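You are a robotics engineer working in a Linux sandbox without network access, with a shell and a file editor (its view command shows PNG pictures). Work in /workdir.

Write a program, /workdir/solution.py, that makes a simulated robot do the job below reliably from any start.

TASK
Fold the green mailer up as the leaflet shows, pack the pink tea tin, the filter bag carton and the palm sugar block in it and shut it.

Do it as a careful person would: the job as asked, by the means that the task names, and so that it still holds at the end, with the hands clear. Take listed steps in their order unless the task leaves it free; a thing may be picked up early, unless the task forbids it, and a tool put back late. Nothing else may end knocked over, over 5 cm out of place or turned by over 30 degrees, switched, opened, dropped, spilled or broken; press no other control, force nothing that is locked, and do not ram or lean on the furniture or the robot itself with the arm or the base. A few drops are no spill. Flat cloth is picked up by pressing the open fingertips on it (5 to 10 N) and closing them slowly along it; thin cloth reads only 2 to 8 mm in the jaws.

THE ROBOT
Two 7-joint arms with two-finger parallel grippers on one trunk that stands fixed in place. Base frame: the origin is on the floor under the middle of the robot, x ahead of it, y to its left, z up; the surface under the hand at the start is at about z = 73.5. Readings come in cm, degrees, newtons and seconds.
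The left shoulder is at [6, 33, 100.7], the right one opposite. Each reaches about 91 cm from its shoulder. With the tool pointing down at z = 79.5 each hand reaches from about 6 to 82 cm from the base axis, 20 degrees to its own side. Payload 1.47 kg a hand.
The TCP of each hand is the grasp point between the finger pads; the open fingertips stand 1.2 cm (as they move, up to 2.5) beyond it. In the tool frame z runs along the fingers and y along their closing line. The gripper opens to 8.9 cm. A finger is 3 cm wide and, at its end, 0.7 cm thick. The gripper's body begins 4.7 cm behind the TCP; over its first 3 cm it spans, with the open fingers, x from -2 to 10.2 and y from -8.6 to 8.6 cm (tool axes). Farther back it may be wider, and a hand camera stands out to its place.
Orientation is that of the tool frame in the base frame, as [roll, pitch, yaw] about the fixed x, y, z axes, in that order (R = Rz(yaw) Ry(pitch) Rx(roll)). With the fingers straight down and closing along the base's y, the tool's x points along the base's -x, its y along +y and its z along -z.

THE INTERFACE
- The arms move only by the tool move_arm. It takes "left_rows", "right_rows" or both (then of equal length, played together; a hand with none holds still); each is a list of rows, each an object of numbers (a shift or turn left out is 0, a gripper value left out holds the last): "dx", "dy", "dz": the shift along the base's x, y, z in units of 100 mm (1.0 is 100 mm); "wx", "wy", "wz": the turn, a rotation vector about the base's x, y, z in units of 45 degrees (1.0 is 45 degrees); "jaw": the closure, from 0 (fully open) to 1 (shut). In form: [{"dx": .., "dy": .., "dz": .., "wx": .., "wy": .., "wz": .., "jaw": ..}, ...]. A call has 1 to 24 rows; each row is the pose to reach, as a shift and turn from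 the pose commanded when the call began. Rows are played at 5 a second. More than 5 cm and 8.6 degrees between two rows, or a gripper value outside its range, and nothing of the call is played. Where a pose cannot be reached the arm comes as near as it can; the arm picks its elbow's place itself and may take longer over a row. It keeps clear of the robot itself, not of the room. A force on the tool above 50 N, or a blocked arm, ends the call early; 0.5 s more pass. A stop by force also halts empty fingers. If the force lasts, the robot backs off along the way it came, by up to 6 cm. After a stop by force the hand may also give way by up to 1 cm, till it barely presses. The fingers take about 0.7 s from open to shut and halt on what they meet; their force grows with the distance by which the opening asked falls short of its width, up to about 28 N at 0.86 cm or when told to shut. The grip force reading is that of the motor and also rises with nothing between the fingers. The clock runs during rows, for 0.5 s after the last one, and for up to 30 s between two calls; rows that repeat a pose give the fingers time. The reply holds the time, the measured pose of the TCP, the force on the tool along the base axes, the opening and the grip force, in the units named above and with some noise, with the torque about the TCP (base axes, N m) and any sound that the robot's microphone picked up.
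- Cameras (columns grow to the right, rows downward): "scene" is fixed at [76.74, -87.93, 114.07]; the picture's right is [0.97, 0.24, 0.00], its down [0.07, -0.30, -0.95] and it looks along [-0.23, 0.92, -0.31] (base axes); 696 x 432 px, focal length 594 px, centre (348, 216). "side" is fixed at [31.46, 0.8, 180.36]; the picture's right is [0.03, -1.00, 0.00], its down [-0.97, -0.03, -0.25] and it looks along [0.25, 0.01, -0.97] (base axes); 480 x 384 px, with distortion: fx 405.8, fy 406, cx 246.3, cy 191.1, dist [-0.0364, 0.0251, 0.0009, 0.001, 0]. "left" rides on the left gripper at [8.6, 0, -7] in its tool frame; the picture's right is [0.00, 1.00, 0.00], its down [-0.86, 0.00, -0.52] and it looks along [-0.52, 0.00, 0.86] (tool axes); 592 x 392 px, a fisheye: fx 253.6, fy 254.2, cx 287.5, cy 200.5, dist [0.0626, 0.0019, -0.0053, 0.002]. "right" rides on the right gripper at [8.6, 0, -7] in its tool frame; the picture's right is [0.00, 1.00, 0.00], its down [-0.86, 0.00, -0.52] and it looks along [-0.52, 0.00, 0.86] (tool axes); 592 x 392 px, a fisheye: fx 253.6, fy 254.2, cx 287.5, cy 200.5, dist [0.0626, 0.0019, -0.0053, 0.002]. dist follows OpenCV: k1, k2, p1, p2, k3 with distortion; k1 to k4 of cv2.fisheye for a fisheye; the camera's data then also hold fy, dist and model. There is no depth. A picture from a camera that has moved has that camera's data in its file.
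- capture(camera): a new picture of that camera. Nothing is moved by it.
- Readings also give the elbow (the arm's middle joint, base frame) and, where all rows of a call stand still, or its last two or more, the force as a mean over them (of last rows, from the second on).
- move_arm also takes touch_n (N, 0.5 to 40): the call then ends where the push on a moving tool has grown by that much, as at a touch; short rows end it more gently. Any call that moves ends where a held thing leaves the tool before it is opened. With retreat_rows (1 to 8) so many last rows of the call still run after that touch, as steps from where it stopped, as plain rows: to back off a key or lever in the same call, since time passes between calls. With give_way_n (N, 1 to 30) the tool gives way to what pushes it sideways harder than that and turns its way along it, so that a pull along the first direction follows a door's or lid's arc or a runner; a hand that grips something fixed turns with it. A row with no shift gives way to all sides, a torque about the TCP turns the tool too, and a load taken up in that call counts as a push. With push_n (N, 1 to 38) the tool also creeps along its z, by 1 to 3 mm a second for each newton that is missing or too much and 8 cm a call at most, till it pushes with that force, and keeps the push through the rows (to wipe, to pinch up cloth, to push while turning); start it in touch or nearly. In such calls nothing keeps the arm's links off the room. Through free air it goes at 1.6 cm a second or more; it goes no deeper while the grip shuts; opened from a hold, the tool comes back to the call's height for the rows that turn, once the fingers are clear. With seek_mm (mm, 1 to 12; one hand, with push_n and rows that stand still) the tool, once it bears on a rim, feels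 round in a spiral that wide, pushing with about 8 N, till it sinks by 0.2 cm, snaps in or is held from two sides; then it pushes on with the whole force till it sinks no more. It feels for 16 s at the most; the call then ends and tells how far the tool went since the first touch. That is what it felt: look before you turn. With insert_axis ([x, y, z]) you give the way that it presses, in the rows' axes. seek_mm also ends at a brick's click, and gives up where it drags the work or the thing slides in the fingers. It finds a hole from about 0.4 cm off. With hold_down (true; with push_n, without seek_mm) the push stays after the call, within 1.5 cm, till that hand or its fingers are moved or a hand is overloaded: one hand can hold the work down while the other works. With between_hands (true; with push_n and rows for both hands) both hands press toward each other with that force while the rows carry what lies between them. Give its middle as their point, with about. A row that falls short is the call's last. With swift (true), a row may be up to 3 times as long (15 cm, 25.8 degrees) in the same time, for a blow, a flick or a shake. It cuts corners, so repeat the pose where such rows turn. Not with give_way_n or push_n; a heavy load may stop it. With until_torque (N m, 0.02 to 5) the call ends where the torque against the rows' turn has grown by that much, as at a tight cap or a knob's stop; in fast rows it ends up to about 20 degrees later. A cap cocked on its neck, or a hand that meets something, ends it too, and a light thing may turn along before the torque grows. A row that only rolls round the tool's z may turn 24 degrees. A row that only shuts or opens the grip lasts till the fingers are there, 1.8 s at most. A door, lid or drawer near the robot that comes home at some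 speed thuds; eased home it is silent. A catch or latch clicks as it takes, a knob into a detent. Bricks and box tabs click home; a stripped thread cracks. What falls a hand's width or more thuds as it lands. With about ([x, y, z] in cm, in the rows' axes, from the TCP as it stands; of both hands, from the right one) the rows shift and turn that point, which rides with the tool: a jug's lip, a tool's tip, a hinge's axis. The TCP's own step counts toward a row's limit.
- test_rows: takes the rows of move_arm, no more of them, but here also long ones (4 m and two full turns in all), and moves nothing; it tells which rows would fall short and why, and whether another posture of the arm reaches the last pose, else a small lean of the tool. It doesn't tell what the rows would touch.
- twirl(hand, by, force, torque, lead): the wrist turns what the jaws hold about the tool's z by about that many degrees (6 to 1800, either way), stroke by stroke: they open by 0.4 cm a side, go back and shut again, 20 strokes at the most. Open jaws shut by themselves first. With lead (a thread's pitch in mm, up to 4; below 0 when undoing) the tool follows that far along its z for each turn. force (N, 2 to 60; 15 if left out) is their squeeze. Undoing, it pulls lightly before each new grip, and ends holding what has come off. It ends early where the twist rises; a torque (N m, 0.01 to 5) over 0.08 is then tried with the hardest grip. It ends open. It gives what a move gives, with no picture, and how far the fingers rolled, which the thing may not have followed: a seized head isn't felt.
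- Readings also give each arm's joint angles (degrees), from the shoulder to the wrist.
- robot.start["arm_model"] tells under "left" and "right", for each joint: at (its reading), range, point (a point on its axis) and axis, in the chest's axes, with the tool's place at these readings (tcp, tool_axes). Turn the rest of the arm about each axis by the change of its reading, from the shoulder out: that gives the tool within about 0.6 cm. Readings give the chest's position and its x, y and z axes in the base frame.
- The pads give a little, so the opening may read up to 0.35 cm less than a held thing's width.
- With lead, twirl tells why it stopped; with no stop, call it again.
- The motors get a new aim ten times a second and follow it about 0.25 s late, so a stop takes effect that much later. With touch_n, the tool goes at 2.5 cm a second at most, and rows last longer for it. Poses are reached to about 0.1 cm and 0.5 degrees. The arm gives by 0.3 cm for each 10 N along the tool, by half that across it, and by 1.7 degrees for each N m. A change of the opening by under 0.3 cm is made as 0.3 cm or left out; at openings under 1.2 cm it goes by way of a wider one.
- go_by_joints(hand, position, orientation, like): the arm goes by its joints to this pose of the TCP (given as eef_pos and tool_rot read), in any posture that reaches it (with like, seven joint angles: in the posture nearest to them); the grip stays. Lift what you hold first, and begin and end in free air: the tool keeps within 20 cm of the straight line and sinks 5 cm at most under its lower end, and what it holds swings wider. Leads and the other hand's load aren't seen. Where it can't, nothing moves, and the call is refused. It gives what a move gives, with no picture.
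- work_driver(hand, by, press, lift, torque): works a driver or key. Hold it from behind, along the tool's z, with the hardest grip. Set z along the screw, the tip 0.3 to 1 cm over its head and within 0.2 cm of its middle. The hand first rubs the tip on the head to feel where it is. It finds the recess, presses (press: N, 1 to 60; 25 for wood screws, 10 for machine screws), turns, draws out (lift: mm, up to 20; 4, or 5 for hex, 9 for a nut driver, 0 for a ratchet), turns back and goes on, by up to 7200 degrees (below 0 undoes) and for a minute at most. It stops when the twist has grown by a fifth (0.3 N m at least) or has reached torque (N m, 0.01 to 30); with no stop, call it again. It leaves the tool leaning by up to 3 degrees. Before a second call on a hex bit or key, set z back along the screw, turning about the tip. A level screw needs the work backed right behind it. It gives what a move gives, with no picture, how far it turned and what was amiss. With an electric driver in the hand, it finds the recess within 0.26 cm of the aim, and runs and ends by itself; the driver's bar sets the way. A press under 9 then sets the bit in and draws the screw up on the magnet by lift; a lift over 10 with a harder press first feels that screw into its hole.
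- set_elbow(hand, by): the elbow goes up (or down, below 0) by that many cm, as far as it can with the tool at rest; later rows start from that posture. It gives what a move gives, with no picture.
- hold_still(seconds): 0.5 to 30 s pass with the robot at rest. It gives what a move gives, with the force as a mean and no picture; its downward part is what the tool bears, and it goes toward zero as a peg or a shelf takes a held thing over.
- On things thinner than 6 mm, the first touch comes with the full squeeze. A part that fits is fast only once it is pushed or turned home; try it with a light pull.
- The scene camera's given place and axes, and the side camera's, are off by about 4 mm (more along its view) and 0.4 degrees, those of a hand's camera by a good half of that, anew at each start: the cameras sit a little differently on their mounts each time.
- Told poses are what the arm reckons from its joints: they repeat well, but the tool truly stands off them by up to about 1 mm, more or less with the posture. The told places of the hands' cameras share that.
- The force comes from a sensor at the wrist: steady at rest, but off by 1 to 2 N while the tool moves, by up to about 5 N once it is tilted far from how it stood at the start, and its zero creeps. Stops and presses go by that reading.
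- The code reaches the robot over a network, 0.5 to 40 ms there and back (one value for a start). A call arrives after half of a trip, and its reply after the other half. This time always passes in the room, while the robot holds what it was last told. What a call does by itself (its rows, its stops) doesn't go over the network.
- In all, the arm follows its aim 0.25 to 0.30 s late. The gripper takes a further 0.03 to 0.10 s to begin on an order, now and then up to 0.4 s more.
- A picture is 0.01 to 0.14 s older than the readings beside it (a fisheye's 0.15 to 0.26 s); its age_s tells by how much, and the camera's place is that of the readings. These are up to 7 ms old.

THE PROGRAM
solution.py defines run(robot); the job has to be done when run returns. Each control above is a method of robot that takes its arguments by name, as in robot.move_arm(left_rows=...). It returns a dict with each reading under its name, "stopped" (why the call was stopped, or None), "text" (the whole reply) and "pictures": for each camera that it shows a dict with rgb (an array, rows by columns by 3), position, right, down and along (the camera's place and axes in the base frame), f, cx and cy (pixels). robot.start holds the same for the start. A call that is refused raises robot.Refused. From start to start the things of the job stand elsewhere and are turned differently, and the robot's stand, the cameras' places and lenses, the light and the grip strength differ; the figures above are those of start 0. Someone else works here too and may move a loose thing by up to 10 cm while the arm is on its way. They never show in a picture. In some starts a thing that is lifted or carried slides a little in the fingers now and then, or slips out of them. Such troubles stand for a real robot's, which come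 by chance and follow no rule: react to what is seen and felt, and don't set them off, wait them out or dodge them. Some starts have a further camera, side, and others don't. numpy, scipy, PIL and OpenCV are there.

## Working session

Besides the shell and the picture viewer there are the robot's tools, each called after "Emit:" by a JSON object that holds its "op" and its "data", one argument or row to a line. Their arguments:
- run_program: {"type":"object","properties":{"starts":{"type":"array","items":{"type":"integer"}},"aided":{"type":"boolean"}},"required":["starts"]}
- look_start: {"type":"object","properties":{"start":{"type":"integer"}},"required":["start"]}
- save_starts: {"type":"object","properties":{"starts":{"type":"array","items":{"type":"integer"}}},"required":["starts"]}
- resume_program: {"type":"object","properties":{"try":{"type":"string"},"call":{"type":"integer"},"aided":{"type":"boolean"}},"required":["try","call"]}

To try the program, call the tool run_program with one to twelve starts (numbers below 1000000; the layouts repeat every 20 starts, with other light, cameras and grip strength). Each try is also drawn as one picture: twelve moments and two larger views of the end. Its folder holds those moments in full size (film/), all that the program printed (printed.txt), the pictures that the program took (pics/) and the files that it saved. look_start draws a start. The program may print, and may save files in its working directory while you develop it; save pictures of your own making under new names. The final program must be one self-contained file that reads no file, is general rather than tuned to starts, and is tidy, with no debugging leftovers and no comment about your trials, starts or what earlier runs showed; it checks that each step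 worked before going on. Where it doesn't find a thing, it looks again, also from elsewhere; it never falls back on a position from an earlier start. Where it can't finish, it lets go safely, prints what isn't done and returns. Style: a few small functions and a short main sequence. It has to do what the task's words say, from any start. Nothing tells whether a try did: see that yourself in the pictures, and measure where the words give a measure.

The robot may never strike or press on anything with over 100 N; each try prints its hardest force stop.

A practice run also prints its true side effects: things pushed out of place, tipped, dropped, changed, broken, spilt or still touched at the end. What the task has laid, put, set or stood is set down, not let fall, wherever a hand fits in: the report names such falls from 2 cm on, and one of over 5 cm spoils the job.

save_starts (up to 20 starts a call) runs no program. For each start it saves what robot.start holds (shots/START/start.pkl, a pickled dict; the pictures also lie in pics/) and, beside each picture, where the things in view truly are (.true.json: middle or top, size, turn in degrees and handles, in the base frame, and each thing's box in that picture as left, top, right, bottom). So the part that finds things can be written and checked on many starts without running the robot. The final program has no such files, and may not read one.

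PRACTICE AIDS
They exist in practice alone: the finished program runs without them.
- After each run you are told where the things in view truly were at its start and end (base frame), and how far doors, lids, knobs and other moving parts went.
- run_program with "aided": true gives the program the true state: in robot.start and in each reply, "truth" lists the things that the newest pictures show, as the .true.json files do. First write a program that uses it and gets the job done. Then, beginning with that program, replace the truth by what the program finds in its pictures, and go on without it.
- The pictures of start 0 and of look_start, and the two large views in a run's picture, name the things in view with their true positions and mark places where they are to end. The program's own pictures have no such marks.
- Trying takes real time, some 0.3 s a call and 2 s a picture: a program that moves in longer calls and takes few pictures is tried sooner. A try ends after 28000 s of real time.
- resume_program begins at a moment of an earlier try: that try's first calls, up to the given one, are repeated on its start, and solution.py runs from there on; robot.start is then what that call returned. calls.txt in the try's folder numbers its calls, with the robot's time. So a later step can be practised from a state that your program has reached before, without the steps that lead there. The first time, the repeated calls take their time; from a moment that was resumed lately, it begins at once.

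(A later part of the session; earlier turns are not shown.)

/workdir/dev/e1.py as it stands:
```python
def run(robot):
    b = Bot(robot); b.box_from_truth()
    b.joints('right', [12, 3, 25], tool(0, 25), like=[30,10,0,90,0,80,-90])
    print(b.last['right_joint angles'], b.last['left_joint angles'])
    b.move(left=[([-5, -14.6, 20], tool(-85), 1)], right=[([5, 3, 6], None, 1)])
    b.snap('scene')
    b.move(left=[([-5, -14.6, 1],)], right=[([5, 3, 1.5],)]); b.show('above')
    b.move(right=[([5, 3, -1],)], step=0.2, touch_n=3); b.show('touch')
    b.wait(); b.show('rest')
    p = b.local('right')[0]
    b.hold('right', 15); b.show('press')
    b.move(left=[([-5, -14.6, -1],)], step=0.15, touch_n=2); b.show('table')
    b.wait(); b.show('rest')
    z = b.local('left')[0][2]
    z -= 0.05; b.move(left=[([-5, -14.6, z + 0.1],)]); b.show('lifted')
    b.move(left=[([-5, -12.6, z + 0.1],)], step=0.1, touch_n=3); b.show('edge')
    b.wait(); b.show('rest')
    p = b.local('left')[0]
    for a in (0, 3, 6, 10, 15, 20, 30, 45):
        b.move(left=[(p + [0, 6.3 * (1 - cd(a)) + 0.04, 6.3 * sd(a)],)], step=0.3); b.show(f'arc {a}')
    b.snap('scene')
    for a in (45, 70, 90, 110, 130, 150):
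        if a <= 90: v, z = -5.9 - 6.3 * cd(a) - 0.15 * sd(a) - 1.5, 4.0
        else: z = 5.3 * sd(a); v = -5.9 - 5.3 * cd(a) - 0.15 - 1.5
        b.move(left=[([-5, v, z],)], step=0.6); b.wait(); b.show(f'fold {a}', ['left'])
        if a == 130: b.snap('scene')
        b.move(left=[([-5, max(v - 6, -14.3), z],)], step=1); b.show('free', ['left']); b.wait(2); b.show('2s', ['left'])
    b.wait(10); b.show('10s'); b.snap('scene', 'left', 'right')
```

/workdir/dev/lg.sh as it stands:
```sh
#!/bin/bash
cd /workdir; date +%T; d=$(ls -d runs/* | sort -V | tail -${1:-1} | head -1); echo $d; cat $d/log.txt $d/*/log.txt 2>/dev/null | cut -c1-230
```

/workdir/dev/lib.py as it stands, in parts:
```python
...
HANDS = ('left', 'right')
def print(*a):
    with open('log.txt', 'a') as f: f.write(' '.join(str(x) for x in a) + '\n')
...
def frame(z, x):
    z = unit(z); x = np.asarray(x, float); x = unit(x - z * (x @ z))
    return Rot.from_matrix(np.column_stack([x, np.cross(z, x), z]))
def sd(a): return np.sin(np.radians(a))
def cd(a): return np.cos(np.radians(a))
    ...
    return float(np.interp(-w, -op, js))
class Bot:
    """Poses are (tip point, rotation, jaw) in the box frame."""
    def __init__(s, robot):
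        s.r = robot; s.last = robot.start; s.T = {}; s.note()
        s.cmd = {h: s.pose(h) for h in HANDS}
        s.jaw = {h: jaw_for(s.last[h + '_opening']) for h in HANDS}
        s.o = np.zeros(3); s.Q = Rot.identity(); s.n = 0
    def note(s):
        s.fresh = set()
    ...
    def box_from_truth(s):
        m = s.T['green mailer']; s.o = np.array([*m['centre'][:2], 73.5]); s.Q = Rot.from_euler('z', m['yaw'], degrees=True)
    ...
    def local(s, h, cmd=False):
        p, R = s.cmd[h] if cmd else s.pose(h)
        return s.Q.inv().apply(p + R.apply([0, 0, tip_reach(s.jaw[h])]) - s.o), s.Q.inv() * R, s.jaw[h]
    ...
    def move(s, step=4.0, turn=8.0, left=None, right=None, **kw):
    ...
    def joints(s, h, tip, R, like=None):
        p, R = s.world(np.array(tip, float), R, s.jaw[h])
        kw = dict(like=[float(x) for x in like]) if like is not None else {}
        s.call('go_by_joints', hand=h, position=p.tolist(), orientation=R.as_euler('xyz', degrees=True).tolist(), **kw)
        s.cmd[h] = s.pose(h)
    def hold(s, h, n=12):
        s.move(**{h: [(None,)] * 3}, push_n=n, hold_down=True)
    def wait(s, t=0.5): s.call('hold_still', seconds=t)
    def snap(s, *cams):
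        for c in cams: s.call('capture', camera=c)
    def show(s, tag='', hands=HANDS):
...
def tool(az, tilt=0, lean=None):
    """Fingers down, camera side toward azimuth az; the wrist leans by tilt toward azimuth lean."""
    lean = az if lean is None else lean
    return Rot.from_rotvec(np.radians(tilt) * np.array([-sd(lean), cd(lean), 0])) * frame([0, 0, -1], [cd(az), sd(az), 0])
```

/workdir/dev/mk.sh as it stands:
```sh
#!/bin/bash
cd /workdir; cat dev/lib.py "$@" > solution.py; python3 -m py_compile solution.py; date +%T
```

```bash
cd /workdir; dev/lg.sh
```

```text
14:32:20
runs/005_start5
[126.8, -71.1, -68.7, 125.3, -65.9, 70.6, -171.6] [28.0, -2.0, 3.3, 116.6, 0.2, 65.5, -148.7]
#4 5s above: L[-5.03,-14.61,1.05] F[-0.3,0.1,0.1] R[4.97,2.99,1.44] F[0.1,-0.1,-0.2] | box 0.0,0.0,0.1 y0 t0 | 
   ! 5 stopped in row 5 (right hand): touch
#5 7s touch: L[-5.01,-14.66,1.01] F[-0.0,-0.2,0.0] R[5.00,3.04,0.88] F[0.2,0.1,0.5] | box 0.0,0.0,0.1 y0 t0 | 
#6 8s rest: L[-5.01,-14.66,1.01] F[0.1,0.0,-0.1] R[5.00,3.04,0.89] F[0.1,0.0,0.1] | box 0.0,0.0,0.1 y0 t0 | 
#7 9s press: L[-5.00,-14.66,1.02] F[0.0,0.0,0.0] R[4.61,3.12,0.85] F[5.0,-0.5,12.4] | box -0.3,0.1,0.1 y0 t0 | 
   ! 8 stopped in row 10 (left hand): touch
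#8 11s table: L[-5.04,-14.70,-0.01] F[0.0,0.0,0.0] R[4.59,3.11,0.85] F[5.4,0.1,12.8] | box -0.3,0.1,0.1 y0 t0 | 
#9 12s rest: L[-5.04,-14.70,0.00] F[0.0,0.0,0.0] R[4.59,3.11,0.85] F[5.4,-0.2,12.8] | box -0.3,0.1,0.1 y0 t0 | 
#10 13s lifted: L[-4.89,-14.59,0.04] F[0.1,0.0,-0.2] R[4.59,3.11,0.85] F[5.7,-0.2,13.1] | box -0.4,0.1,0.1 y0 t0 | 
   ! 11 stopped in row 12 (left hand): touch
#11 16s edge: L[-4.92,-13.69,0.07] F[-0.2,-0.2,-0.2] R[4.56,3.13,0.85] F[6.1,0.2,14.6] | box -0.4,0.1,0.1 y0 t0 | 
#12 17s rest: L[-4.92,-13.71,0.06] F[0.2,-0.0,-0.1] R[4.55,3.12,0.85] F[6.1,-0.0,14.1] | box -0.4,0.1,0.1 y0 t0 | 
#13 18s arc 0: L[-4.92,-13.70,0.06] F[0.0,-0.1,-0.3] R[4.55,3.12,0.85] F[5.7,0.0,14.3] | box -0.4,0.1,0.1 y0 t0 | 
#14 19s arc 3: L[-5.02,-13.62,0.39] F[0.0,0.0,-0.2] R[4.51,3.13,0.85] F[5.6,-0.3,14.5] | box -0.4,0.1,0.1 y0 t0 | 
#15 20s arc 6: L[-4.96,-13.59,0.67] F[-0.2,-0.1,-0.2] R[4.51,3.13,0.85] F[5.7,0.0,14.0] | box -0.4,0.1,0.1 y0 t0 | 
#16 21s arc 10: L[-4.95,-13.53,1.07] F[0.0,-0.1,-0.2] R[4.51,3.13,0.86] F[5.3,0.3,14.2] | box -0.4,0.1,0.1 y0 t0 | 
#17 22s arc 15: L[-5.01,-13.44,1.68] F[0.2,-0.0,-0.2] R[4.51,3.13,0.86] F[5.4,-0.1,14.4] | box -0.4,0.1,0.1 y0 t0 | 
#18 23s arc 20: L[-4.97,-13.25,2.19] F[-0.0,0.1,-0.3] R[4.50,3.12,0.86] F[5.3,0.1,14.0] | box -0.4,0.1,0.1 y0 t0 | 
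#19 24s arc 30: L[-4.99,-12.76,3.18] F[0.1,0.0,-0.2] R[4.49,3.13,0.86] F[5.2,0.2,14.0] | box -0.4,0.1,0.1 y0 t0 | 
#20 26s arc 45: L[-4.99,-11.83,4.49] F[0.1,-0.3,-0.2] R[4.48,3.13,0.86] F[5.2,0.2,14.1] | box -0.4,0.1,0.1 y0 t0 | 
#23 28s fold 45: L[-5.07,-11.97,3.93] F[0.2,0.2,-0.2] | box -0.4,0.1,0.1 y0 t0 | 
#24 29s free: L[-5.05,-14.28,3.99] F[0.4,0.1,-0.1] | box -0.4,0.1,0.1 y0 t0 | 
#25 31s 2s: L[-5.09,-14.29,3.98] F[-0.1,0.2,-0.2] | box -0.4,0.1,0.1 y0 t0 | 
#27 34s fold 70: L[-5.03,-9.73,4.00] F[0.2,0.2,-0.1] | box -0.4,0.1,0.1 y0 t0 | 
#28 36s free: L[-5.04,-14.27,3.95] F[0.2,-0.0,-0.4] | box -0.4,0.1,0.1 y0 t0 | 
#29 38s 2s: L[-5.04,-14.25,3.95] F[0.1,0.3,-0.2] | box -0.4,0.1,0.1 y0 t0 | 
#31 42s fold 90: L[-5.05,-7.54,3.98] F[-0.2,0.0,-0.2] | box -0.4,0.1,0.1 y0 t0 | 
#32 44s free: L[-5.04,-13.54,3.93] F[0.1,0.1,-0.1] | box -0.4,0.1,0.1 y0 t0 | 
#33 47s 2s: L[-5.08,-13.57,3.94] F[-0.1,-0.1,-0.2] | box -0.4,0.1,0.1 y0 t0 | 
#35 51s fold 110: L[-5.04,-5.75,4.93] F[-0.1,0.1,-0.3] | box -0.4,0.1,0.1 y0 t0 | 
#36 53s free: L[-5.04,-11.72,5.00] F[-0.2,-0.2,-0.3] | box -0.4,0.1,0.1 y0 t0 | 
#37 55s 2s: L[-5.04,-11.72,4.97] F[-0.1,-0.0,-0.3] | box -0.4,0.0,0.1 y0 t0 | 
#39 59s fold 130: L[-5.06,-4.17,4.07] F[-0.1,-0.0,-0.2] | box -0.4,0.0,0.1 y0 t0 | 
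#41 61s free: L[-5.05,-10.16,4.03] F[-0.2,0.2,-0.5] | box -0.4,0.0,0.1 y0 t0 | 
#42 64s 2s: L[-5.06,-10.13,4.04] F[-0.1,0.1,-0.3] | box -0.4,0.0,0.1 y0 t0 | 
#44 68s fold 150: L[-5.06,-2.97,2.68] F[0.2,-0.0,-0.2] | box -0.4,0.0,0.1 y0 t0 | 
#45 70s free: L[-5.04,-8.95,2.64] F[-0.1,-0.1,-0.4] | box -0.4,0.0,0.1 y0 t0 | 
#46 72s 2s: L[-5.04,-8.92,2.63] F[-0.1,0.1,-0.7] | box -0.4,0.0,0.1 y0 t0 | 
#47 83s 10s: L[-5.04,-8.92,2.63] F[0.0,0.0,-1.0] R[4.41,3.13,0.87] F[3.1,0.3,14.8] | box -0.5,0.1,0.1 y0 t0 | 
```

```bash
cd /workdir; python3 - <<'E'
s=open('dev/lib.py').read()
s=s.replace("push_n=n, hold_down=True)","push_n=n, hold_down=True, insert_axis=[0, 0, -1])")
open('dev/lib.py','w').write(s)
s=open('dev/e1.py').read()
s=s.replace("""    for a in (0, 3, 6, 10, 15, 20, 30, 45):
        b.move(left=[(p + [0, 6.3 * (1 - cd(a)) + 0.04, 6.3 * sd(a)],)], step=0.3); b.show(f'arc {a}')
""","""    for pre in (0.08, 0.12, 0.16):
        b.move(left=[(p + [0, pre, 0],)]); b.show(f'pre {pre}')
    for a in (1, 2, 4, 6, 10, 15, 20, 30, 45):
        b.move(left=[(p + [0, 6.3 * (1 - cd(a)) + 0.16 + a * 0.005, 6.3 * sd(a)],)], step=0.3); b.show(f'arc {a}')
""")
open('dev/e1.py','w').write(s)
E
dev/mk.sh dev/e1.py
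```

```text
14:32:36
```

Emit:
{"op": "run_program", "data": {
  "starts": [5],
  "aided": true
}}

```text
start 5: the program ran to its end; ended at 85 s after 54 calls; force stops 0; side effects: mailer is still touched; picture: runs/006_start5/film.png
truly, at the start (base frame, cm): green mailer middle [47.3, 8.8, 73.6], turned -111.0 degrees; pink tea tin middle [69.1, -17.5, 75.4], turned 171.0 degrees; green mailer inside top [47.7, 8.6, 73.8], turned -111.0 degrees; filter bag carton middle [67.1, -26.3, 75.3], turned 162.0 degrees; palm sugar block middle [65.2, -35.0, 75.3], turned 170.0 degrees; green mailer front wall middle [38.9, 12.0, 73.6], turned to 0.0 degrees (shut 90.0, open 0.0); green mailer back wall middle [55.8, 5.5, 73.6], turned to -0.0 degrees (shut 90.0, open 0.0); green mailer right outer wall middle [42.8, -2.9, 73.6], turned to -0.0 degrees (shut 90.0, open 0.0); green mailer right front ear middle [34.8, 1.1, 73.6], turned to -0.0 degrees (shut 90.0, open 0.0); green mailer left outer wall middle [51.8, 20.4, 73.6], turned to -0.0 degrees (shut 90.0, open 0.0); green mailer left front ear middle [43.1, 22.8, 73.6], turned to -0.0 degrees (shut 90.0, open 0.0); green mailer right back ear middle [51.5, -5.3, 73.6], turned to 0.0 degrees (shut 90.0, open 0.0); green mailer right wall top middle [41.6, -6.2, 73.6], turned to 0.0 degrees (shut 90.0, open 0.0); green mailer left back ear middle [59.8, 16.4, 73.6], turned to 0.0 degrees (shut 90.0, open 0.0); green mailer left wall top middle [53.0, 23.7, 73.6], turned to 0.0 degrees (shut 90.0, open 0.0); green mailer right inner wall middle [40.4, -9.4, 73.6], turned to 0.0 degrees (shut 90.0, open 0.0)
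truly, at the end (base frame, cm): green mailer middle [47.4, 8.9, 73.6], turned -111.0 degrees; pink tea tin middle [69.1, -17.5, 75.4], turned 171.0 degrees; green mailer inside top [47.8, 8.7, 73.8], turned -111.0 degrees; filter bag carton middle [67.1, -26.3, 75.3], turned 162.0 degrees; palm sugar block middle [65.2, -35.0, 75.3], turned 170.0 degrees; green mailer front wall middle [39.0, 12.2, 73.7], turned to 1.0 degrees (shut 90.0, open 0.0); green mailer right outer wall middle [42.9, -2.8, 73.7], turned to 0.0 degrees (shut 90.0, open 0.0); green mailer left front ear middle [43.4, 23.0, 73.7], turned to -0.0 degrees (shut 90.0, open 0.0); green mailer right back ear middle [51.5, -5.2, 73.7], turned to 0.0 degrees (shut 90.0, open 0.0); green mailer back wall middle [55.9, 5.6, 73.6], turned to 0.0 degrees (shut 90.0, open 0.0); green mailer right wall top middle [41.6, -6.0, 73.7], turned to -0.0 degrees (shut 90.0, open 0.0); green mailer left outer wall middle [52.0, 20.5, 73.7], turned to -0.0 degrees (shut 90.0, open 0.0); green mailer right front ear middle [34.9, 1.3, 73.7], turned to -0.0 degrees (shut 90.0, open 0.0); green mailer right inner wall middle [40.4, -9.2, 73.7], turned to -0.0 degrees (shut 90.0, open 0.0); green mailer left wall top middle [53.3, 23.8, 73.7], turned to -0.0 degrees (shut 90.0, open 0.0); green mailer right lid wing middle [60.4, -7.5, 73.7], turned to 0.0 degrees (shut 90.0, open 0.0)
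truly, parts that move: green mailer front wall turns from 90 (shut) to 0 (open) degrees: 0 at the start, 0 to 2.9 on the way, 1 at the end; green mailer back wall turns from 90 (shut) to 0 (open) degrees: -0 at the start, -0 to -0 on the way, 0 at the end; green mailer right outer wall turns from 90 (shut) to 0 (open) degrees: -0 at the start, -0 to -0 on the way, 0 at the end; green mailer right front ear turns from 90 (shut) to 0 (open) degrees: -0 at the start, -0 to -0 on the way, -0 at the end; green mailer left outer wall turns from 90 (shut) to 0 (open) degrees: -0 at the start, -0 to -0 on the way, -0 at the end; green mailer left front ear turns from 90 (shut) to 0 (open) degrees: -0 at the start, -0 to -0 on the way, -0 at the end; green mailer right back ear turns from 90 (shut) to 0 (open) degrees: 0 at the start, 0 to 0 on the way, 0 at the end; green mailer right wall top turns from 90 (shut) to 0 (open) degrees: 0 at the start, 0 to 0 on the way, -0 at the end
```

```bash
cd /workdir; dev/lg.sh
```

```text
14:33:39
runs/006_start5
[126.8, -71.1, -68.7, 125.3, -65.9, 70.6, -171.6] [28.0, -2.0, 3.3, 116.6, 0.2, 65.5, -148.7]
#4 5s above: L[-5.03,-14.61,1.05] F[-0.3,0.1,0.1] R[4.97,2.99,1.44] F[0.1,-0.1,-0.2] | box 0.0,0.0,0.1 y0 t0 | 
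   ! 5 stopped in row 5 (right hand): touch
#5 7s touch: L[-5.01,-14.66,1.01] F[-0.0,-0.2,0.0] R[5.00,3.04,0.88] F[0.2,0.1,0.5] | box 0.0,0.0,0.1 y0 t0 | 
#6 8s rest: L[-5.01,-14.66,1.01] F[0.1,0.0,-0.1] R[5.00,3.04,0.89] F[0.1,0.0,0.1] | box 0.0,0.0,0.1 y0 t0 | 
#7 9s press: L[-5.00,-14.67,1.02] F[0.0,0.0,0.0] R[4.92,3.04,0.86] F[4.3,-0.9,15.2] | box 0.0,0.0,0.1 y0 t0 | 
   ! 8 stopped in row 9 (left hand): touch
#8 11s table: L[-4.98,-14.70,-0.01] F[-0.2,-0.2,-0.1] R[4.91,3.04,0.86] F[4.4,-1.0,15.1] | box 0.0,0.0,0.1 y0 t0 | 
#9 12s rest: L[-4.98,-14.70,0.00] F[0.0,0.0,-0.1] R[4.91,3.04,0.86] F[4.2,-0.9,15.1] | box 0.0,0.0,0.1 y0 t0 | 
#10 13s lifted: L[-5.06,-14.61,-0.01] F[0.0,0.0,-0.1] R[4.90,3.05,0.86] F[4.1,-1.1,15.0] | box 0.0,0.0,0.1 y0 t0 | 
   ! 11 stopped in row 12 (left hand): touch
#11 16s edge: L[-5.00,-13.74,0.05] F[-0.2,-0.5,-0.3] R[4.90,3.05,0.86] F[4.2,-1.1,15.2] | box -0.0,0.1,0.1 y0 t0 | 
#12 17s rest: L[-5.00,-13.75,0.06] F[-0.2,-0.2,0.0] R[4.90,3.05,0.86] F[3.9,-0.9,15.0] | box -0.0,0.1,0.1 y0 t0 | 
#13 18s pre 0.08: L[-5.07,-13.72,0.05] F[-0.1,-1.7,0.2] R[4.89,3.06,0.86] F[4.1,-0.8,15.0] | box -0.0,0.1,0.1 y0 t0 | 
#14 18s pre 0.12: L[-5.07,-13.72,0.05] F[-0.9,-2.4,0.0] R[4.89,3.06,0.86] F[3.8,-0.8,15.1] | box -0.0,0.1,0.1 y0 t0 | 
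#15 19s pre 0.16: L[-5.09,-13.68,0.04] F[-0.7,-3.7,0.8] R[4.89,3.06,0.86] F[3.4,-0.6,14.8] | box -0.0,0.1,0.1 y0 t0 | 
#16 20s arc 1: L[-5.08,-13.69,0.12] F[-0.5,-2.4,-0.4] R[4.89,3.06,0.86] F[3.3,-0.5,14.7] | box -0.0,0.1,0.1 y0 t0 | FW=1
#17 21s arc 2: L[-5.11,-13.70,0.21] F[-0.6,-2.6,-0.9] R[4.89,3.07,0.86] F[3.5,-0.7,14.8] | box -0.1,0.1,0.1 y0 t0 | FW=1
#18 21s arc 4: L[-5.12,-13.64,0.40] F[-0.3,-2.2,-1.1] R[4.89,3.07,0.86] F[3.6,-0.4,14.9] | box -0.1,0.1,0.1 y0 t0 | FW=3
#19 22s arc 6: L[-5.07,-13.44,0.75] F[0.2,0.2,-0.2] R[4.87,3.08,0.86] F[3.1,-0.4,14.9] | box -0.1,0.1,0.1 y0 t0 | FW=1
#20 23s arc 10: L[-5.05,-13.39,1.16] F[0.2,0.2,-0.2] R[4.87,3.07,0.86] F[3.2,-0.4,14.7] | box -0.1,0.1,0.1 y0 t0 | FW=1
#21 24s arc 15: L[-5.02,-13.28,1.70] F[-0.1,-0.0,-0.3] R[4.87,3.07,0.86] F[3.0,-0.5,14.5] | box -0.1,0.1,0.1 y0 t0 | FW=1
#22 25s arc 20: L[-5.11,-13.10,2.19] F[0.1,0.3,-0.2] R[4.87,3.07,0.86] F[3.2,-0.4,14.7] | box -0.1,0.1,0.1 y0 t0 | FW=1
#23 26s arc 30: L[-5.07,-12.55,3.17] F[0.1,0.0,-0.2] R[4.87,3.08,0.86] F[2.9,-0.3,14.5] | box -0.1,0.1,0.1 y0 t0 | FW=1
#24 28s arc 45: L[-4.99,-11.45,4.49] F[0.0,0.2,-0.3] R[4.87,3.08,0.86] F[3.0,-0.6,14.8] | box -0.1,0.1,0.1 y0 t0 | FW=1
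#27 30s fold 45: L[-5.02,-11.90,3.99] F[0.1,0.0,-0.2] | box -0.1,0.1,0.1 y0 t0 | FW=1
#28 31s free: L[-5.02,-14.28,3.99] F[0.1,-0.2,-0.3] | box -0.1,0.1,0.1 y0 t0 | FW=1
#29 34s 2s: L[-5.03,-14.26,3.99] F[0.1,-0.1,-0.3] | box -0.1,0.1,0.1 y0 t0 | FW=1
#31 37s fold 70: L[-5.03,-9.70,3.99] F[0.1,-0.3,-0.2] | box -0.1,0.1,0.1 y0 t0 | FW=1
#32 38s free: L[-5.06,-14.24,3.97] F[-0.1,0.3,-0.4] | box -0.1,0.1,0.1 y0 t0 | FW=1
#33 41s 2s: L[-5.05,-14.25,3.96] F[0.1,0.1,0.0] | box -0.1,0.1,0.1 y0 t0 | FW=1
#35 45s fold 90: L[-5.03,-7.50,3.98] F[0.2,-0.2,0.2] | box -0.1,0.1,0.1 y0 t0 | FW=1
#36 47s free: L[-5.09,-13.49,3.95] F[-0.0,0.3,-0.3] | box -0.1,0.1,0.1 y0 t0 | FW=1
#37 49s 2s: L[-5.08,-13.51,3.97] F[-0.0,0.1,-0.3] | box -0.1,0.1,0.1 y0 t0 | FW=1
#39 54s fold 110: L[-5.06,-5.75,4.99] F[0.0,0.0,-0.6] | box -0.1,0.1,0.1 y0 t0 | FW=1
#40 55s free: L[-4.99,-11.64,5.01] F[0.0,0.0,-0.2] | box -0.1,0.1,0.1 y0 t0 | FW=1
#41 58s 2s: L[-5.00,-11.62,4.99] F[-0.2,0.0,-0.2] | box -0.1,0.1,0.1 y0 t0 | FW=1
#43 62s fold 130: L[-5.06,-4.13,4.00] F[-0.1,-0.1,-0.1] | box -0.1,0.1,0.1 y0 t0 | FW=1
#45 64s free: L[-5.09,-10.12,4.02] F[0.3,-0.1,0.1] | box -0.1,0.1,0.1 y0 t0 | FW=1
#46 66s 2s: L[-5.10,-10.09,4.03] F[0.1,-0.2,-0.2] | box -0.1,0.1,0.1 y0 t0 | FW=1
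#48 70s fold 150: L[-5.09,-2.91,2.62] F[-0.0,0.1,-0.3] | box -0.1,0.1,0.1 y0 t0 | FW=1
#49 72s free: L[-5.14,-8.89,2.68] F[-0.0,-0.2,-0.3] | box -0.1,0.1,0.1 y0 t0 | FW=1
#50 75s 2s: L[-5.12,-8.91,2.60] F[-0.1,-0.1,-0.7] | box -0.1,0.1,0.1 y0 t0 | FW=1
#51 85s 10s: L[-5.12,-8.91,2.60] F[0.0,-0.1,-0.4] R[4.82,3.09,0.85] F[1.8,-0.3,14.3] | box -0.1,0.1,0.1 y0 t0 | FW=1
```

```bash
cd /workdir; python3 - <<'E'
s=open('dev/e1.py').read()
i=s.index("    for pre in"); j=s.index("    b.snap('scene')\n    for a in (45")
s=s[:i]+"""    ax = b.Q.apply([0, 1, 0]).tolist()
    b.move(left=[(None,)] * 3, push_n=8, insert_axis=ax); b.show('push')
    a0 = 0
    for a in (2, 5, 10, 15, 20, 30, 45):
        p = b.local('left')[0]
        b.move(left=[(p + [0, 6.3 * (cd(a0) - cd(a)), 6.3 * (sd(a) - sd(a0))],)], step=0.2, push_n=8 if a < 25 else 3, insert_axis=ax); b.show(f'arc {a}'); a0 = a
"""+s[j:]
s=s.replace("b.hold('right', 15)","b.hold('right', 25)")
open('dev/e1.py','w').write(s)
E
dev/mk.sh dev/e1.py
```

```text
14:34:09
```

Emit:
{"op": "run_program", "data": {
  "starts": [5],
  "aided": true
}}

```text
start 5: the program ran to its end; ended at 86 s after 50 calls; force stops 0; side effects: mailer is still touched; picture: runs/007_start5/film.png
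truly, at the start (base frame, cm): green mailer middle [47.3, 8.8, 73.6], turned -111.0 degrees; pink tea tin middle [69.1, -17.5, 75.4], turned 171.0 degrees; green mailer inside top [47.7, 8.6, 73.8], turned -111.0 degrees; filter bag carton middle [67.1, -26.3, 75.3], turned 162.0 degrees; palm sugar block middle [65.2, -35.0, 75.3], turned 170.0 degrees; green mailer front wall middle [38.9, 12.0, 73.6], turned to 0.0 degrees (shut 90.0, open 0.0); green mailer back wall middle [55.8, 5.5, 73.6], turned to -0.0 degrees (shut 90.0, open 0.0); green mailer right outer wall middle [42.8, -2.9, 73.6], turned to -0.0 degrees (shut 90.0, open 0.0); green mailer right front ear middle [34.8, 1.1, 73.6], turned to -0.0 degrees (shut 90.0, open 0.0); green mailer left outer wall middle [51.8, 20.4, 73.6], turned to -0.0 degrees (shut 90.0, open 0.0); green mailer left front ear middle [43.1, 22.8, 73.6], turned to -0.0 degrees (shut 90.0, open 0.0); green mailer right back ear middle [51.5, -5.3, 73.6], turned to 0.0 degrees (shut 90.0, open 0.0); green mailer right wall top middle [41.6, -6.2, 73.6], turned to 0.0 degrees (shut 90.0, open 0.0); green mailer left back ear middle [59.8, 16.4, 73.6], turned to 0.0 degrees (shut 90.0, open 0.0); green mailer left wall top middle [53.0, 23.7, 73.6], turned to 0.0 degrees (shut 90.0, open 0.0); green mailer right inner wall middle [40.4, -9.4, 73.6], turned to 0.0 degrees (shut 90.0, open 0.0)
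truly, at the end (base frame, cm): green mailer middle [47.7, 9.0, 73.6], turned -112.0 degrees; pink tea tin middle [69.1, -17.5, 75.4], turned 171.0 degrees; green mailer inside top [48.1, 8.8, 73.8], turned -112.0 degrees; filter bag carton middle [67.1, -26.3, 75.3], turned 162.0 degrees; palm sugar block middle [65.2, -35.0, 75.3], turned 170.0 degrees; green mailer front wall middle [39.4, 12.4, 73.7], turned to 0.7 degrees (shut 90.0, open 0.0); green mailer right outer wall middle [42.9, -2.6, 73.7], turned to 0.1 degrees (shut 90.0, open 0.0); green mailer right back ear middle [51.5, -5.2, 73.7], turned to 0.1 degrees (shut 90.0, open 0.0); green mailer left front ear middle [43.9, 23.1, 73.7], turned to -0.0 degrees (shut 90.0, open 0.0); green mailer back wall middle [56.1, 5.5, 73.6], turned to 0.0 degrees (shut 90.0, open 0.0); green mailer right wall top middle [41.6, -5.8, 73.7], turned to -0.0 degrees (shut 90.0, open 0.0); green mailer left outer wall middle [52.5, 20.5, 73.7], turned to 0.0 degrees (shut 90.0, open 0.0); green mailer right front ear middle [35.0, 1.6, 73.7], turned to 0.0 degrees (shut 90.0, open 0.0); green mailer right inner wall middle [40.3, -9.0, 73.7], turned to -0.0 degrees (shut 90.0, open 0.0); green mailer left wall top middle [53.8, 23.8, 73.7], turned to -0.0 degrees (shut 90.0, open 0.0); green mailer right lid wing middle [60.3, -7.6, 73.7], turned to 0.0 degrees (shut 90.0, open 0.0)
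truly, parts that move: green mailer front wall turns from 90 (shut) to 0 (open) degrees: 0 at the start, 0 to 2.5 on the way, 0.7 at the end; green mailer back wall turns from 90 (shut) to 0 (open) degrees: -0 at the start, -0 to -0 on the way, 0 at the end; green mailer right outer wall turns from 90 (shut) to 0 (open) degrees: -0 at the start, -0 to 0.1 on the way, 0.1 at the end; green mailer right front ear turns from 90 (shut) to 0 (open) degrees: -0 at the start, -0 to -0 on the way, 0 at the end; green mailer left outer wall turns from 90 (shut) to 0 (open) degrees: -0 at the start, -0 to 0.1 on the way, 0 at the end; green mailer left front ear turns from 90 (shut) to 0 (open) degrees: -0 at the start, -0 to -0 on the way, -0 at the end; green mailer right back ear turns from 90 (shut) to 0 (open) degrees: 0 at the start, 0 to 0.1 on the way, 0.1 at the end; green mailer right wall top turns from 90 (shut) to 0 (open) degrees: 0 at the start, 0 to 0 on the way, -0 at the end
```

```bash
cd /workdir; dev/lg.sh | tail -n +11
```

```text
#9 12s rest: L[-4.97,-14.72,0.01] F[-0.0,0.1,0.0] R[4.89,3.05,0.84] F[8.6,-1.5,25.3] | box -0.1,0.1,0.1 y0 t0 | 
#10 13s lifted: L[-5.04,-14.57,0.08] F[0.2,-0.2,0.1] R[4.89,3.05,0.84] F[8.4,-1.2,25.1] | box -0.1,0.1,0.1 y0 t0 | 
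   ! 11 stopped in row 11 (left hand): touch
#11 16s edge: L[-5.00,-13.75,0.09] F[-0.2,0.2,-0.2] R[4.88,3.06,0.84] F[8.2,-1.5,25.2] | box -0.1,0.1,0.1 y0 t0 | 
#12 17s rest: L[-5.00,-13.76,0.09] F[-0.1,0.2,0.0] R[4.87,3.06,0.84] F[7.9,-1.5,25.2] | box -0.1,0.1,0.1 y0 t0 | 
#13 18s push: L[-5.05,-13.68,-0.00] F[-1.3,-9.3,4.9] R[4.86,3.07,0.84] F[7.6,-1.3,24.8] | box -0.1,0.1,0.1 y0 t0 | 
#14 19s arc 2: L[-5.09,-13.60,0.06] F[-2.1,-4.9,-0.6] R[4.82,3.12,0.83] F[7.1,-1.1,25.0] | box -0.2,0.2,0.1 y0 t0 | FW=1
#15 20s arc 5: L[-5.14,-13.44,0.34] F[-2.6,-6.0,-0.9] R[4.80,3.17,0.84] F[6.7,-0.7,24.5] | box -0.2,0.2,0.1 y-1 t0 | FW=2
#16 21s arc 10: L[-5.03,-12.79,1.17] F[0.3,0.2,0.1] R[4.79,3.16,0.82] F[5.5,-0.2,24.3] | box -0.2,0.3,0.1 y-1 t0 | FW=1
#17 22s arc 15: L[-5.08,-11.63,1.73] F[0.3,-0.1,-0.3] R[4.79,3.16,0.82] F[5.6,-0.2,24.2] | box -0.2,0.3,0.1 y-1 t0 | FW=1
#18 23s arc 20: L[-5.03,-10.50,2.25] F[-0.3,0.1,-0.4] R[4.79,3.16,0.82] F[5.5,-0.1,24.3] | box -0.2,0.3,0.1 y-1 t0 | FW=1
#19 25s arc 30: L[-5.02,-9.24,3.20] F[0.1,0.5,-0.3] R[4.78,3.16,0.82] F[5.4,-0.1,24.1] | box -0.2,0.3,0.1 y-1 t0 | FW=1
#20 27s arc 45: L[-5.09,-7.07,4.52] F[-0.0,0.1,-0.3] R[4.78,3.16,0.82] F[5.4,0.1,23.9] | box -0.2,0.3,0.1 y-1 t0 | FW=1
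#23 31s fold 45: L[-4.95,-11.99,3.99] F[-0.1,0.3,-0.1] | box -0.2,0.3,0.1 y-1 t0 | FW=1
#24 32s free: L[-4.91,-14.32,3.97] F[0.3,0.4,-0.5] | box -0.2,0.3,0.1 y-1 t0 | FW=1
#25 34s 2s: L[-4.92,-14.31,3.96] F[0.1,0.5,0.0] | box -0.2,0.3,0.1 y-1 t0 | FW=1
#27 38s fold 70: L[-4.93,-9.77,3.97] F[0.0,-0.1,-0.4] | box -0.2,0.3,0.1 y-1 t0 | FW=1
#28 39s free: L[-4.90,-14.37,3.97] F[0.0,0.2,-0.4] | box -0.2,0.3,0.1 y-1 t0 | FW=1
#29 42s 2s: L[-4.90,-14.34,3.97] F[-0.0,0.1,-0.2] | box -0.2,0.3,0.1 y-1 t0 | FW=1
#31 46s fold 90: L[-4.91,-7.63,4.00] F[-0.1,-0.3,-0.2] | box -0.2,0.3,0.1 y-1 t0 | FW=1
#32 48s free: L[-4.89,-13.57,3.96] F[0.0,-0.1,-0.4] | box -0.2,0.3,0.1 y-1 t0 | FW=1
#33 50s 2s: L[-4.90,-13.55,3.95] F[0.1,0.1,-0.2] | box -0.3,0.3,0.1 y-1 t0 | FW=1
#35 54s fold 110: L[-4.91,-5.79,4.92] F[0.1,0.0,-0.1] | box -0.3,0.3,0.1 y-1 t0 | FW=1
#36 56s free: L[-4.90,-11.79,5.01] F[-0.1,0.3,-0.2] | box -0.3,0.3,0.1 y-1 t0 | FW=1
#37 59s 2s: L[-4.91,-11.77,5.00] F[-0.1,0.3,-0.3] | box -0.3,0.3,0.1 y-1 t0 | FW=1
#39 63s fold 130: L[-4.90,-4.22,4.04] F[-0.2,0.0,-0.3] | box -0.3,0.3,0.1 y-1 t0 | FW=1
#41 65s free: L[-4.93,-10.24,3.98] F[-0.0,0.1,-0.3] | box -0.3,0.3,0.1 y-1 t0 | FW=1
#42 67s 2s: L[-4.95,-10.20,3.99] F[0.1,0.1,-0.2] | box -0.3,0.3,0.1 y-1 t0 | FW=1
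#44 71s fold 150: L[-4.90,-3.04,2.65] F[0.1,-0.1,-0.4] | box -0.3,0.3,0.1 y-1 t0 | FW=1
#45 73s free: L[-4.93,-9.03,2.60] F[-0.2,-0.2,-0.3] | box -0.3,0.3,0.1 y-1 t0 | FW=1
#46 76s 2s: L[-4.93,-8.99,2.60] F[0.1,0.1,-0.3] | box -0.3,0.3,0.1 y-1 t0 | FW=1
#47 86s 10s: L[-4.93,-8.99,2.60] F[0.0,0.0,-0.3] R[4.70,3.18,0.84] F[3.4,1.1,24.6] | box -0.3,0.3,0.1 y-1 t0 | FW=1
```

```bash
cd /workdir; cat > dev/e2.py <<'E'
def run(robot):
    b = Bot(robot); b.box_from_truth()
    b.joints('right', [12, 3, 25], tool(0, 25), like=[30,10,0,90,0,80,-90])
    b.move(left=[([0, -14.6, 20], tool(-85), 1)], right=[([0, 4, 6], tool(30, 25), 1)])
    b.snap('scene')
    b.move(left=[([0, -14.6, 1],)], right=[([0, 4, 1.2],)])
    b.hold('right', 25); b.show('press')
    def trial(name, R, jaw, off, pre, step, u=-3.2, zz=0.03):
        # off: contact point relative to the tip point, tool axes
        c = R.apply(off)
        at = lambda v, z: np.array([u, v, z]) - c
        b.move(left=[(b.local('left')[0] + [0, -1, 3],), (at(-13.2, 3.5), R, jaw), (at(-13.2, 0.6),)])
        b.move(left=[(at(-13.2, -0.6),)], step=0.2, touch_n=2); b.show(name + ' table', ['left'])
        p = b.local('left')[0] + [0, 0, zz]
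        b.move(left=[(p,), (p + [0, 1.8, 0],)], step=0.15, touch_n=2); b.show(name + ' edge', ['left'])
        p = b.local('left')[0]
        b.move(left=[(p + [0, pre, 0.03],)]); b.show(name + ' pre', ['left'])
        b.move(left=[(p + [0, pre + 6.3 * (1 - cd(a)), 6.3 * sd(a)],) for a in np.arange(step, 15.01, step)]); b.show(name + ' arc', ['left'])
        b.move(left=[(p + [0, -1, 1.6],)]); b.show(name + ' free', ['left'])
    trial('side fast', tool(-88), 1, [-1.5, 0, 0], 0.25, 7.5)
    trial('side slow', tool(-88), 1, [-1.5, 0, 0], 0.25, 1)
    for tilt in (0, 8):
        R = tool(0, tilt, -90)
        trial(f'pad {tilt}', R, 0, [0, 4.45, 0], 0.25, 3) if tilt else None
    b.snap('scene', 'left')
    R = tool(0, 20, -90)
    trial(f'pad 20', R, 0, [0, 4.45, 0], 0.25, 3)
    trial(f'back', tool(0), 1, [0, -0.7, 0], 0.25, 3)
    b.snap('scene', 'left', 'right')
E
dev/mk.sh dev/e2.py
```

```text
14:36:01
```

Emit:
{"op": "run_program", "data": {
  "starts": [5],
  "aided": true
}}

```text
start 5: the program ran to its end; ended at 47 s after 40 calls; force stops 0; side effects: none; picture: runs/008_start5/film.png
truly, at the start (base frame, cm): green mailer middle [47.3, 8.8, 73.6], turned -111.0 degrees; pink tea tin middle [69.1, -17.5, 75.4], turned 171.0 degrees; green mailer inside top [47.7, 8.6, 73.8], turned -111.0 degrees; filter bag carton middle [67.1, -26.3, 75.3], turned 162.0 degrees; palm sugar block middle [65.2, -35.0, 75.3], turned 170.0 degrees; green mailer front wall middle [38.9, 12.0, 73.6], turned to 0.0 degrees (shut 90.0, open 0.0); green mailer back wall middle [55.8, 5.5, 73.6], turned to -0.0 degrees (shut 90.0, open 0.0); green mailer right outer wall middle [42.8, -2.9, 73.6], turned to -0.0 degrees (shut 90.0, open 0.0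); green mailer right front ear middle [34.8, 1.1, 73.6], turned to -0.0 degrees (shut 90.0, open 0.0); green mailer left outer wall middle [51.8, 20.4, 73.6], turned to -0.0 degrees (shut 90.0, open 0.0); green mailer left front ear middle [43.1, 22.8, 73.6], turned to -0.0 degrees (shut 90.0, open 0.0); green mailer right back ear middle [51.5, -5.3, 73.6], turned to 0.0 degrees (shut 90.0, open 0.0); green mailer right wall top middle [41.6, -6.2, 73.6], turned to 0.0 degrees (shut 90.0, open 0.0); green mailer left back ear middle [59.8, 16.4, 73.6], turned to 0.0 degrees (shut 90.0, open 0.0); green mailer left wall top middle [53.0, 23.7, 73.6], turned to 0.0 degrees (shut 90.0, open 0.0); green mailer right inner wall middle [40.4, -9.4, 73.6], turned to 0.0 degrees (shut 90.0, open 0.0)
truly, at the end (base frame, cm): green mailer middle [47.3, 8.8, 73.7], turned -111.0 degrees; pink tea tin middle [69.1, -17.5, 75.4], turned 171.0 degrees; green mailer inside top [47.7, 8.6, 73.8], turned -111.0 degrees; filter bag carton middle [67.1, -26.3, 75.3], turned 162.0 degrees; palm sugar block middle [65.2, -35.0, 75.3], turned 170.0 degrees; green mailer front wall middle [38.9, 12.0, 73.7], turned to -0.0 degrees (shut 90.0, open 0.0); green mailer left front ear middle [43.1, 22.8, 73.7], turned to 0.0 degrees (shut 90.0, open 0.0); green mailer right front ear middle [34.8, 1.1, 73.7], turned to -0.0 degrees (shut 90.0, open 0.0); green mailer right outer wall middle [42.8, -2.9, 73.7], turned to -0.0 degrees (shut 90.0, open 0.0); green mailer left outer wall middle [51.8, 20.4, 73.7], turned to -0.0 degrees (shut 90.0, open 0.0); green mailer right back ear middle [51.5, -5.3, 73.6], turned to 0.0 degrees (shut 90.0, open 0.0); green mailer right wall top middle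 [41.6, -6.2, 73.6], turned to -0.0 degrees (shut 90.0, open 0.0); green mailer back wall middle [55.8, 5.5, 73.6], turned to 0.0 degrees (shut 90.0, open 0.0); green mailer left wall top middle [53.0, 23.7, 73.7], turned to -0.0 degrees (shut 90.0, open 0.0); green mailer right inner wall middle [40.4, -9.4, 73.6], turned to -0.0 degrees (shut 90.0, open 0.0); green mailer right lid wing middle [60.4, -7.5, 73.6], turned to 0.0 degrees (shut 90.0, open 0.0)
truly, parts that move: green mailer front wall turns from 90 (shut) to 0 (open) degrees: 0 at the start, 0 to 0 on the way, -0 at the end; green mailer back wall turns from 90 (shut) to 0 (open) degrees: -0 at the start, -0 to -0 on the way, 0 at the end; green mailer right outer wall turns from 90 (shut) to 0 (open) degrees: -0 at the start, -0 to -0 on the way, -0 at the end; green mailer right front ear turns from 90 (shut) to 0 (open) degrees: -0 at the start, -0 to -0 on the way, -0 at the end; green mailer left outer wall turns from 90 (shut) to 0 (open) degrees: -0 at the start, -0 to -0 on the way, -0 at the end; green mailer left front ear turns from 90 (shut) to 0 (open) degrees: -0 at the start, -0 to -0 on the way, 0 at the end; green mailer right back ear turns from 90 (shut) to 0 (open) degrees: 0 at the start, 0 to 0 on the way, 0 at the end; green mailer right wall top turns from 90 (shut) to 0 (open) degrees: 0 at the start, 0 to 0 on the way, -0 at the end
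```

```bash
cd /workdir; dev/lg.sh
```

```text
14:36:32
runs/008_start5
   ! 2 right hand out of reach, approached as far as the arm can: row 2 (row 2: joint 7 at its end (1 is at the shoulder); short by 1.4 cm and 2.0 degrees)
   ! 4 right hand out of reach, approached as far as the arm can: row 1 (row 1: joint 7 at its end (1 is at the shoulder); short by 0.9 cm and 0.0 degrees)
   ! 5 right hand out of reach, approached as far as the arm can: row 3 (row 3: joint 7 at its end (1 is at the shoulder); short by 0.0 cm and 0.0 degrees)
#5 5s press: L[0.27,-7.49,18.45] F[0.0,-0.1,-0.3] R[7.74,3.53,15.62] F[0.3,-0.1,-0.2] | box 0.0,0.0,0.1 y0 t0 | 
   ! 7 stopped in row 5 (left hand): touch
#7 9s side fast table: L[-3.15,-14.68,-0.00] F[0.1,-0.4,0.4] | box 0.0,0.0,0.1 y0 t0 | 
   ! 8 stopped in row 4 (left hand): touch
#8 10s side fast edge: L[-3.15,-14.53,-0.00] F[0.2,0.1,-0.1] | box 0.0,0.0,0.1 y0 t0 | 
#9 11s side fast pre: L[-3.18,-14.32,0.02] F[0.0,0.2,0.1] | box 0.0,0.0,0.1 y0 t0 | 
#10 12s side fast arc: L[-3.17,-14.14,1.65] F[-0.1,-0.0,-0.3] | box 0.0,0.0,0.1 y0 t0 | 
#11 13s side fast free: L[-3.16,-15.53,1.67] F[-0.1,-0.1,-0.2] | box 0.0,0.0,0.1 y0 t0 | 
   ! 13 stopped in row 5 (left hand): touch
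#13 15s side slow table: L[-3.15,-14.72,0.01] F[0.2,0.2,0.2] | box 0.0,0.0,0.1 y0 t0 | 
   ! 14 stopped in row 5 (left hand): touch
#14 17s side slow edge: L[-3.14,-14.41,-0.01] F[0.2,-0.2,-0.1] | box 0.0,0.0,0.1 y0 t0 | 
#15 18s side slow pre: L[-3.15,-14.17,0.02] F[-0.1,0.1,-0.3] | box 0.0,0.0,0.1 y0 t0 | 
#16 21s side slow arc: L[-3.16,-13.95,1.67] F[0.3,-0.1,-0.1] | box 0.0,0.0,0.1 y0 t0 | 
#17 22s side slow free: L[-3.18,-15.42,1.57] F[0.1,-0.3,-0.1] | box 0.0,0.0,0.1 y0 t0 | 
   ! 19 stopped in row 5 (left hand): touch
#19 27s pad 8 table: L[-3.20,-8.83,0.72] F[0.2,0.2,0.3] | box 0.0,0.0,0.1 y0 t0 | 
   ! 20 stopped in row 5 (left hand): touch
#20 28s pad 8 edge: L[-3.19,-8.59,0.73] F[0.2,0.1,0.0] | box 0.0,0.0,0.1 y0 t0 | 
#21 29s pad 8 pre: L[-3.20,-8.38,0.73] F[0.1,0.3,-0.3] | box 0.0,0.0,0.1 y0 t0 | 
#22 30s pad 8 arc: L[-3.23,-8.10,2.38] F[0.1,0.0,0.1] | box 0.0,0.0,0.1 y0 t0 | 
#23 31s pad 8 free: L[-3.22,-9.55,2.36] F[0.1,-0.2,-0.2] | box 0.0,0.0,0.1 y0 t0 | 
   ! 27 stopped in row 4 (left hand): touch
#27 34s pad 20 table: L[-3.23,-9.13,1.64] F[-0.4,-1.3,3.3] | box 0.0,0.0,0.1 y0 t0 | 
   ! 28 stopped in row 3 (left hand): touch
#28 35s pad 20 edge: L[-3.23,-9.11,1.65] F[0.2,-0.7,2.4] | box 0.0,0.0,0.1 y0 t0 | 
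#29 36s pad 20 pre: L[-3.25,-9.05,1.59] F[-0.2,-3.9,6.4] | box 0.0,0.0,0.1 y0 t0 | 
#30 38s pad 20 arc: L[-3.22,-8.65,3.36] F[0.0,0.0,-0.5] | box 0.0,0.0,0.1 y0 t0 | 
#31 38s pad 20 free: L[-3.22,-10.09,3.43] F[-0.1,0.5,0.1] | box 0.0,0.0,0.1 y0 t0 | 
   ! 33 stopped in row 6 (left hand): touch
#33 42s back table: L[-3.16,-13.84,0.01] F[0.0,-0.1,0.1] | box 0.0,0.0,0.1 y0 t0 | 
   ! 34 stopped in row 8 (left hand): touch
#34 44s back edge: L[-3.18,-13.06,0.01] F[-0.0,0.1,0.0] | box 0.0,0.0,0.1 y0 t0 | 
#35 45s back pre: L[-3.17,-12.88,0.02] F[0.2,-0.2,-0.3] | box 0.0,0.0,0.1 y0 t0 | 
#36 46s back arc: L[-3.20,-12.59,1.71] F[0.0,0.0,-0.3] | box 0.0,0.0,0.2 y0 t0 | 
#37 47s back free: L[-3.16,-14.06,1.59] F[-0.1,0.2,-0.5] | box 0.0,0.0,0.2 y0 t0 | 
```

```bash
cd /workdir; cat > dev/kin.py <<'E'
class Arm:
    """Kinematics of one arm in the base frame."""
    def __init__(s, start, h):
        m = start['arm_model'][h]; C = np.array(start['chest axes']).T; c = np.array(start['chest position'])
        s.at = np.radians(m['at']); s.lim = np.radians(m['range'])
        s.pt = np.array(m['point']) @ C.T + c; s.ax = np.array(m['axis']) @ C.T
        s.ax /= np.linalg.norm(s.ax, axis=1)[:, None]
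        s.tcp = C @ m['tcp'] + c; s.R = Rot.from_matrix(C @ np.array(m['tool_axes']).T).as_matrix()
    def fk(s, q):
        R = np.eye(3); t = np.zeros(3); pts = []; axs = []
        for p, a, d in zip(s.pt, s.ax, q - s.at):
            pts.append(R @ p + t); axs.append(R @ a)
            J = cv2.Rodrigues(a * d)[0]; t = t + R @ (p - J @ p); R = R @ J
        return R @ s.tcp + t, R @ s.R, np.array(pts), np.array(axs)
    def ik(s, p, R, q, rest=None, n=60):
        q = np.array(q, float); Rm = R.as_matrix()
        for i in range(n):
            t, M, pts, axs = s.fk(q)
            e = np.r_[(p - t) / 30, cv2.Rodrigues(Rm @ M.T)[0].ravel()]
            J = np.vstack([np.cross(axs, t - pts).T / 30, axs.T])
            P = J.T @ np.linalg.inv(J @ J.T + 1e-4 * np.eye(6))
            dq = P @ e
            if rest is not None and i < n - 15: dq += 0.3 * (np.eye(7) - P @ J) @ ((rest - q) * [0, 0, 1, 0, 0, 0, 0])
            elif np.abs(e).max() < 1e-4: break
            q = np.clip(q + dq * min(1, 0.4 / max(np.abs(dq).max(), 1e-9)), s.lim[:, 0], s.lim[:, 1])
        return q, np.linalg.norm(e)
    def posture(s, p, R):
        """Elbow-up joint angles (degrees) for a pose, and how far they miss it."""
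        sg = s.ax[0, 2]; al = np.arctan2(*(p - s.pt[0])[1::-1]); x = R.apply([1, 0, 0])
        j7 = (-sg * (np.arctan2(x[1], x[0]) - al) + np.pi) % (2 * np.pi) - np.pi
        q0 = np.array([sg * al, 0.3, 0, 1.7, 0, 1.3, j7])
        q, e = s.ik(p, R, q0, q0)
        return np.degrees(q), e
E
python3 - <<'E'
s=open('/workdir/dev/lib.py').read()
s=s.replace("class Bot:",open('/workdir/dev/kin.py').read()+"class Bot:")
s=s.replace("s.n = 0\n","s.n = 0\n        s.arm = {h: Arm(robot.start, h) for h in HANDS} if 'arm_model' in robot.start else None\n")
s=s.replace("        kw = dict(like=","        if like is None: like = s.arm[h].posture(p, R)[0]\n        kw = dict(like=")
open('/workdir/dev/lib.py','w').write(s)
s=open('/workdir/dev/e2.py').read()
s=s.replace("b.joints('right', [12, 3, 25], tool(0, 25), like=[30,10,0,90,0,80,-90])","b.joints('right', [12, 3, 25], tool(90, 25, 20))")
s=s.replace("tool(30, 25), 1)])","None, 1)])").replace("zz=0.03","zz=0.1").replace("(p + [0, 1.8, 0],)], step=0.15, touch_n=2)","(p + [0, 0.05, 0],)]); b.move(left=[(p + [0, 1.8, 0],)], step=0.15, touch_n=3)")
open('/workdir/dev/e2.py','w').write(s)
E
python3 - <<'E'
import pickle
exec(open('/workdir/dev/lib.py').read().replace('def print(','def print_('))
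d=pickle.load(open('/workdir/shots/5/start.pkl','rb'))
for h in HANDS:
    A=Arm(d,h)
    for az in (0,90,-90): print(h,az,A.posture(np.array([50,5,80.]),tool(az)))
E
dev/mk.sh dev/e2.py
```

```text
left 0 (array([ 3.24477563e+01,  2.30896984e+01, -2.24528740e-05,  1.16187692e+02,
        3.75339856e-03,  4.07274354e+01,  3.24700368e+01]), np.float64(1.6894515849068386e-12))
left 90 (array([ 3.24498509e+01,  2.31025742e+01, -2.06675372e-05,  1.16167374e+02,
        3.53761970e-03,  4.07348461e+01,  1.22472296e+02]), np.float64(1.5554128882618957e-12))
left -90 (array([ 3.24386255e+01,  2.30926670e+01, -3.10641931e-05,  1.16182968e+02,
        3.72309055e-03,  4.07293296e+01, -5.75390770e+01]), np.float64(2.3365311815936326e-12))
right 0 (array([ 4.08370329e+01,  3.28073252e+01,  2.17690696e-05,  1.00393992e+02,
       -1.08119155e-02,  4.68020999e+01,  4.08261914e+01]), np.float64(1.0250689391315164e-12))
right 90 (array([ 4.08294269e+01,  3.27936596e+01,  1.52300304e-05,  1.00416856e+02,
       -1.05043378e-02,  4.67927357e+01, -4.91820830e+01]), np.float64(7.183674909473168e-13))
right -90 (array([ 4.08291262e+01,  3.28203351e+01,  1.48405000e-05,  1.00372267e+02,
       -1.05780000e-02,  4.68107998e+01,  1.30817667e+02]), np.float64(7.008769278063259e-13))
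14:37:07
```

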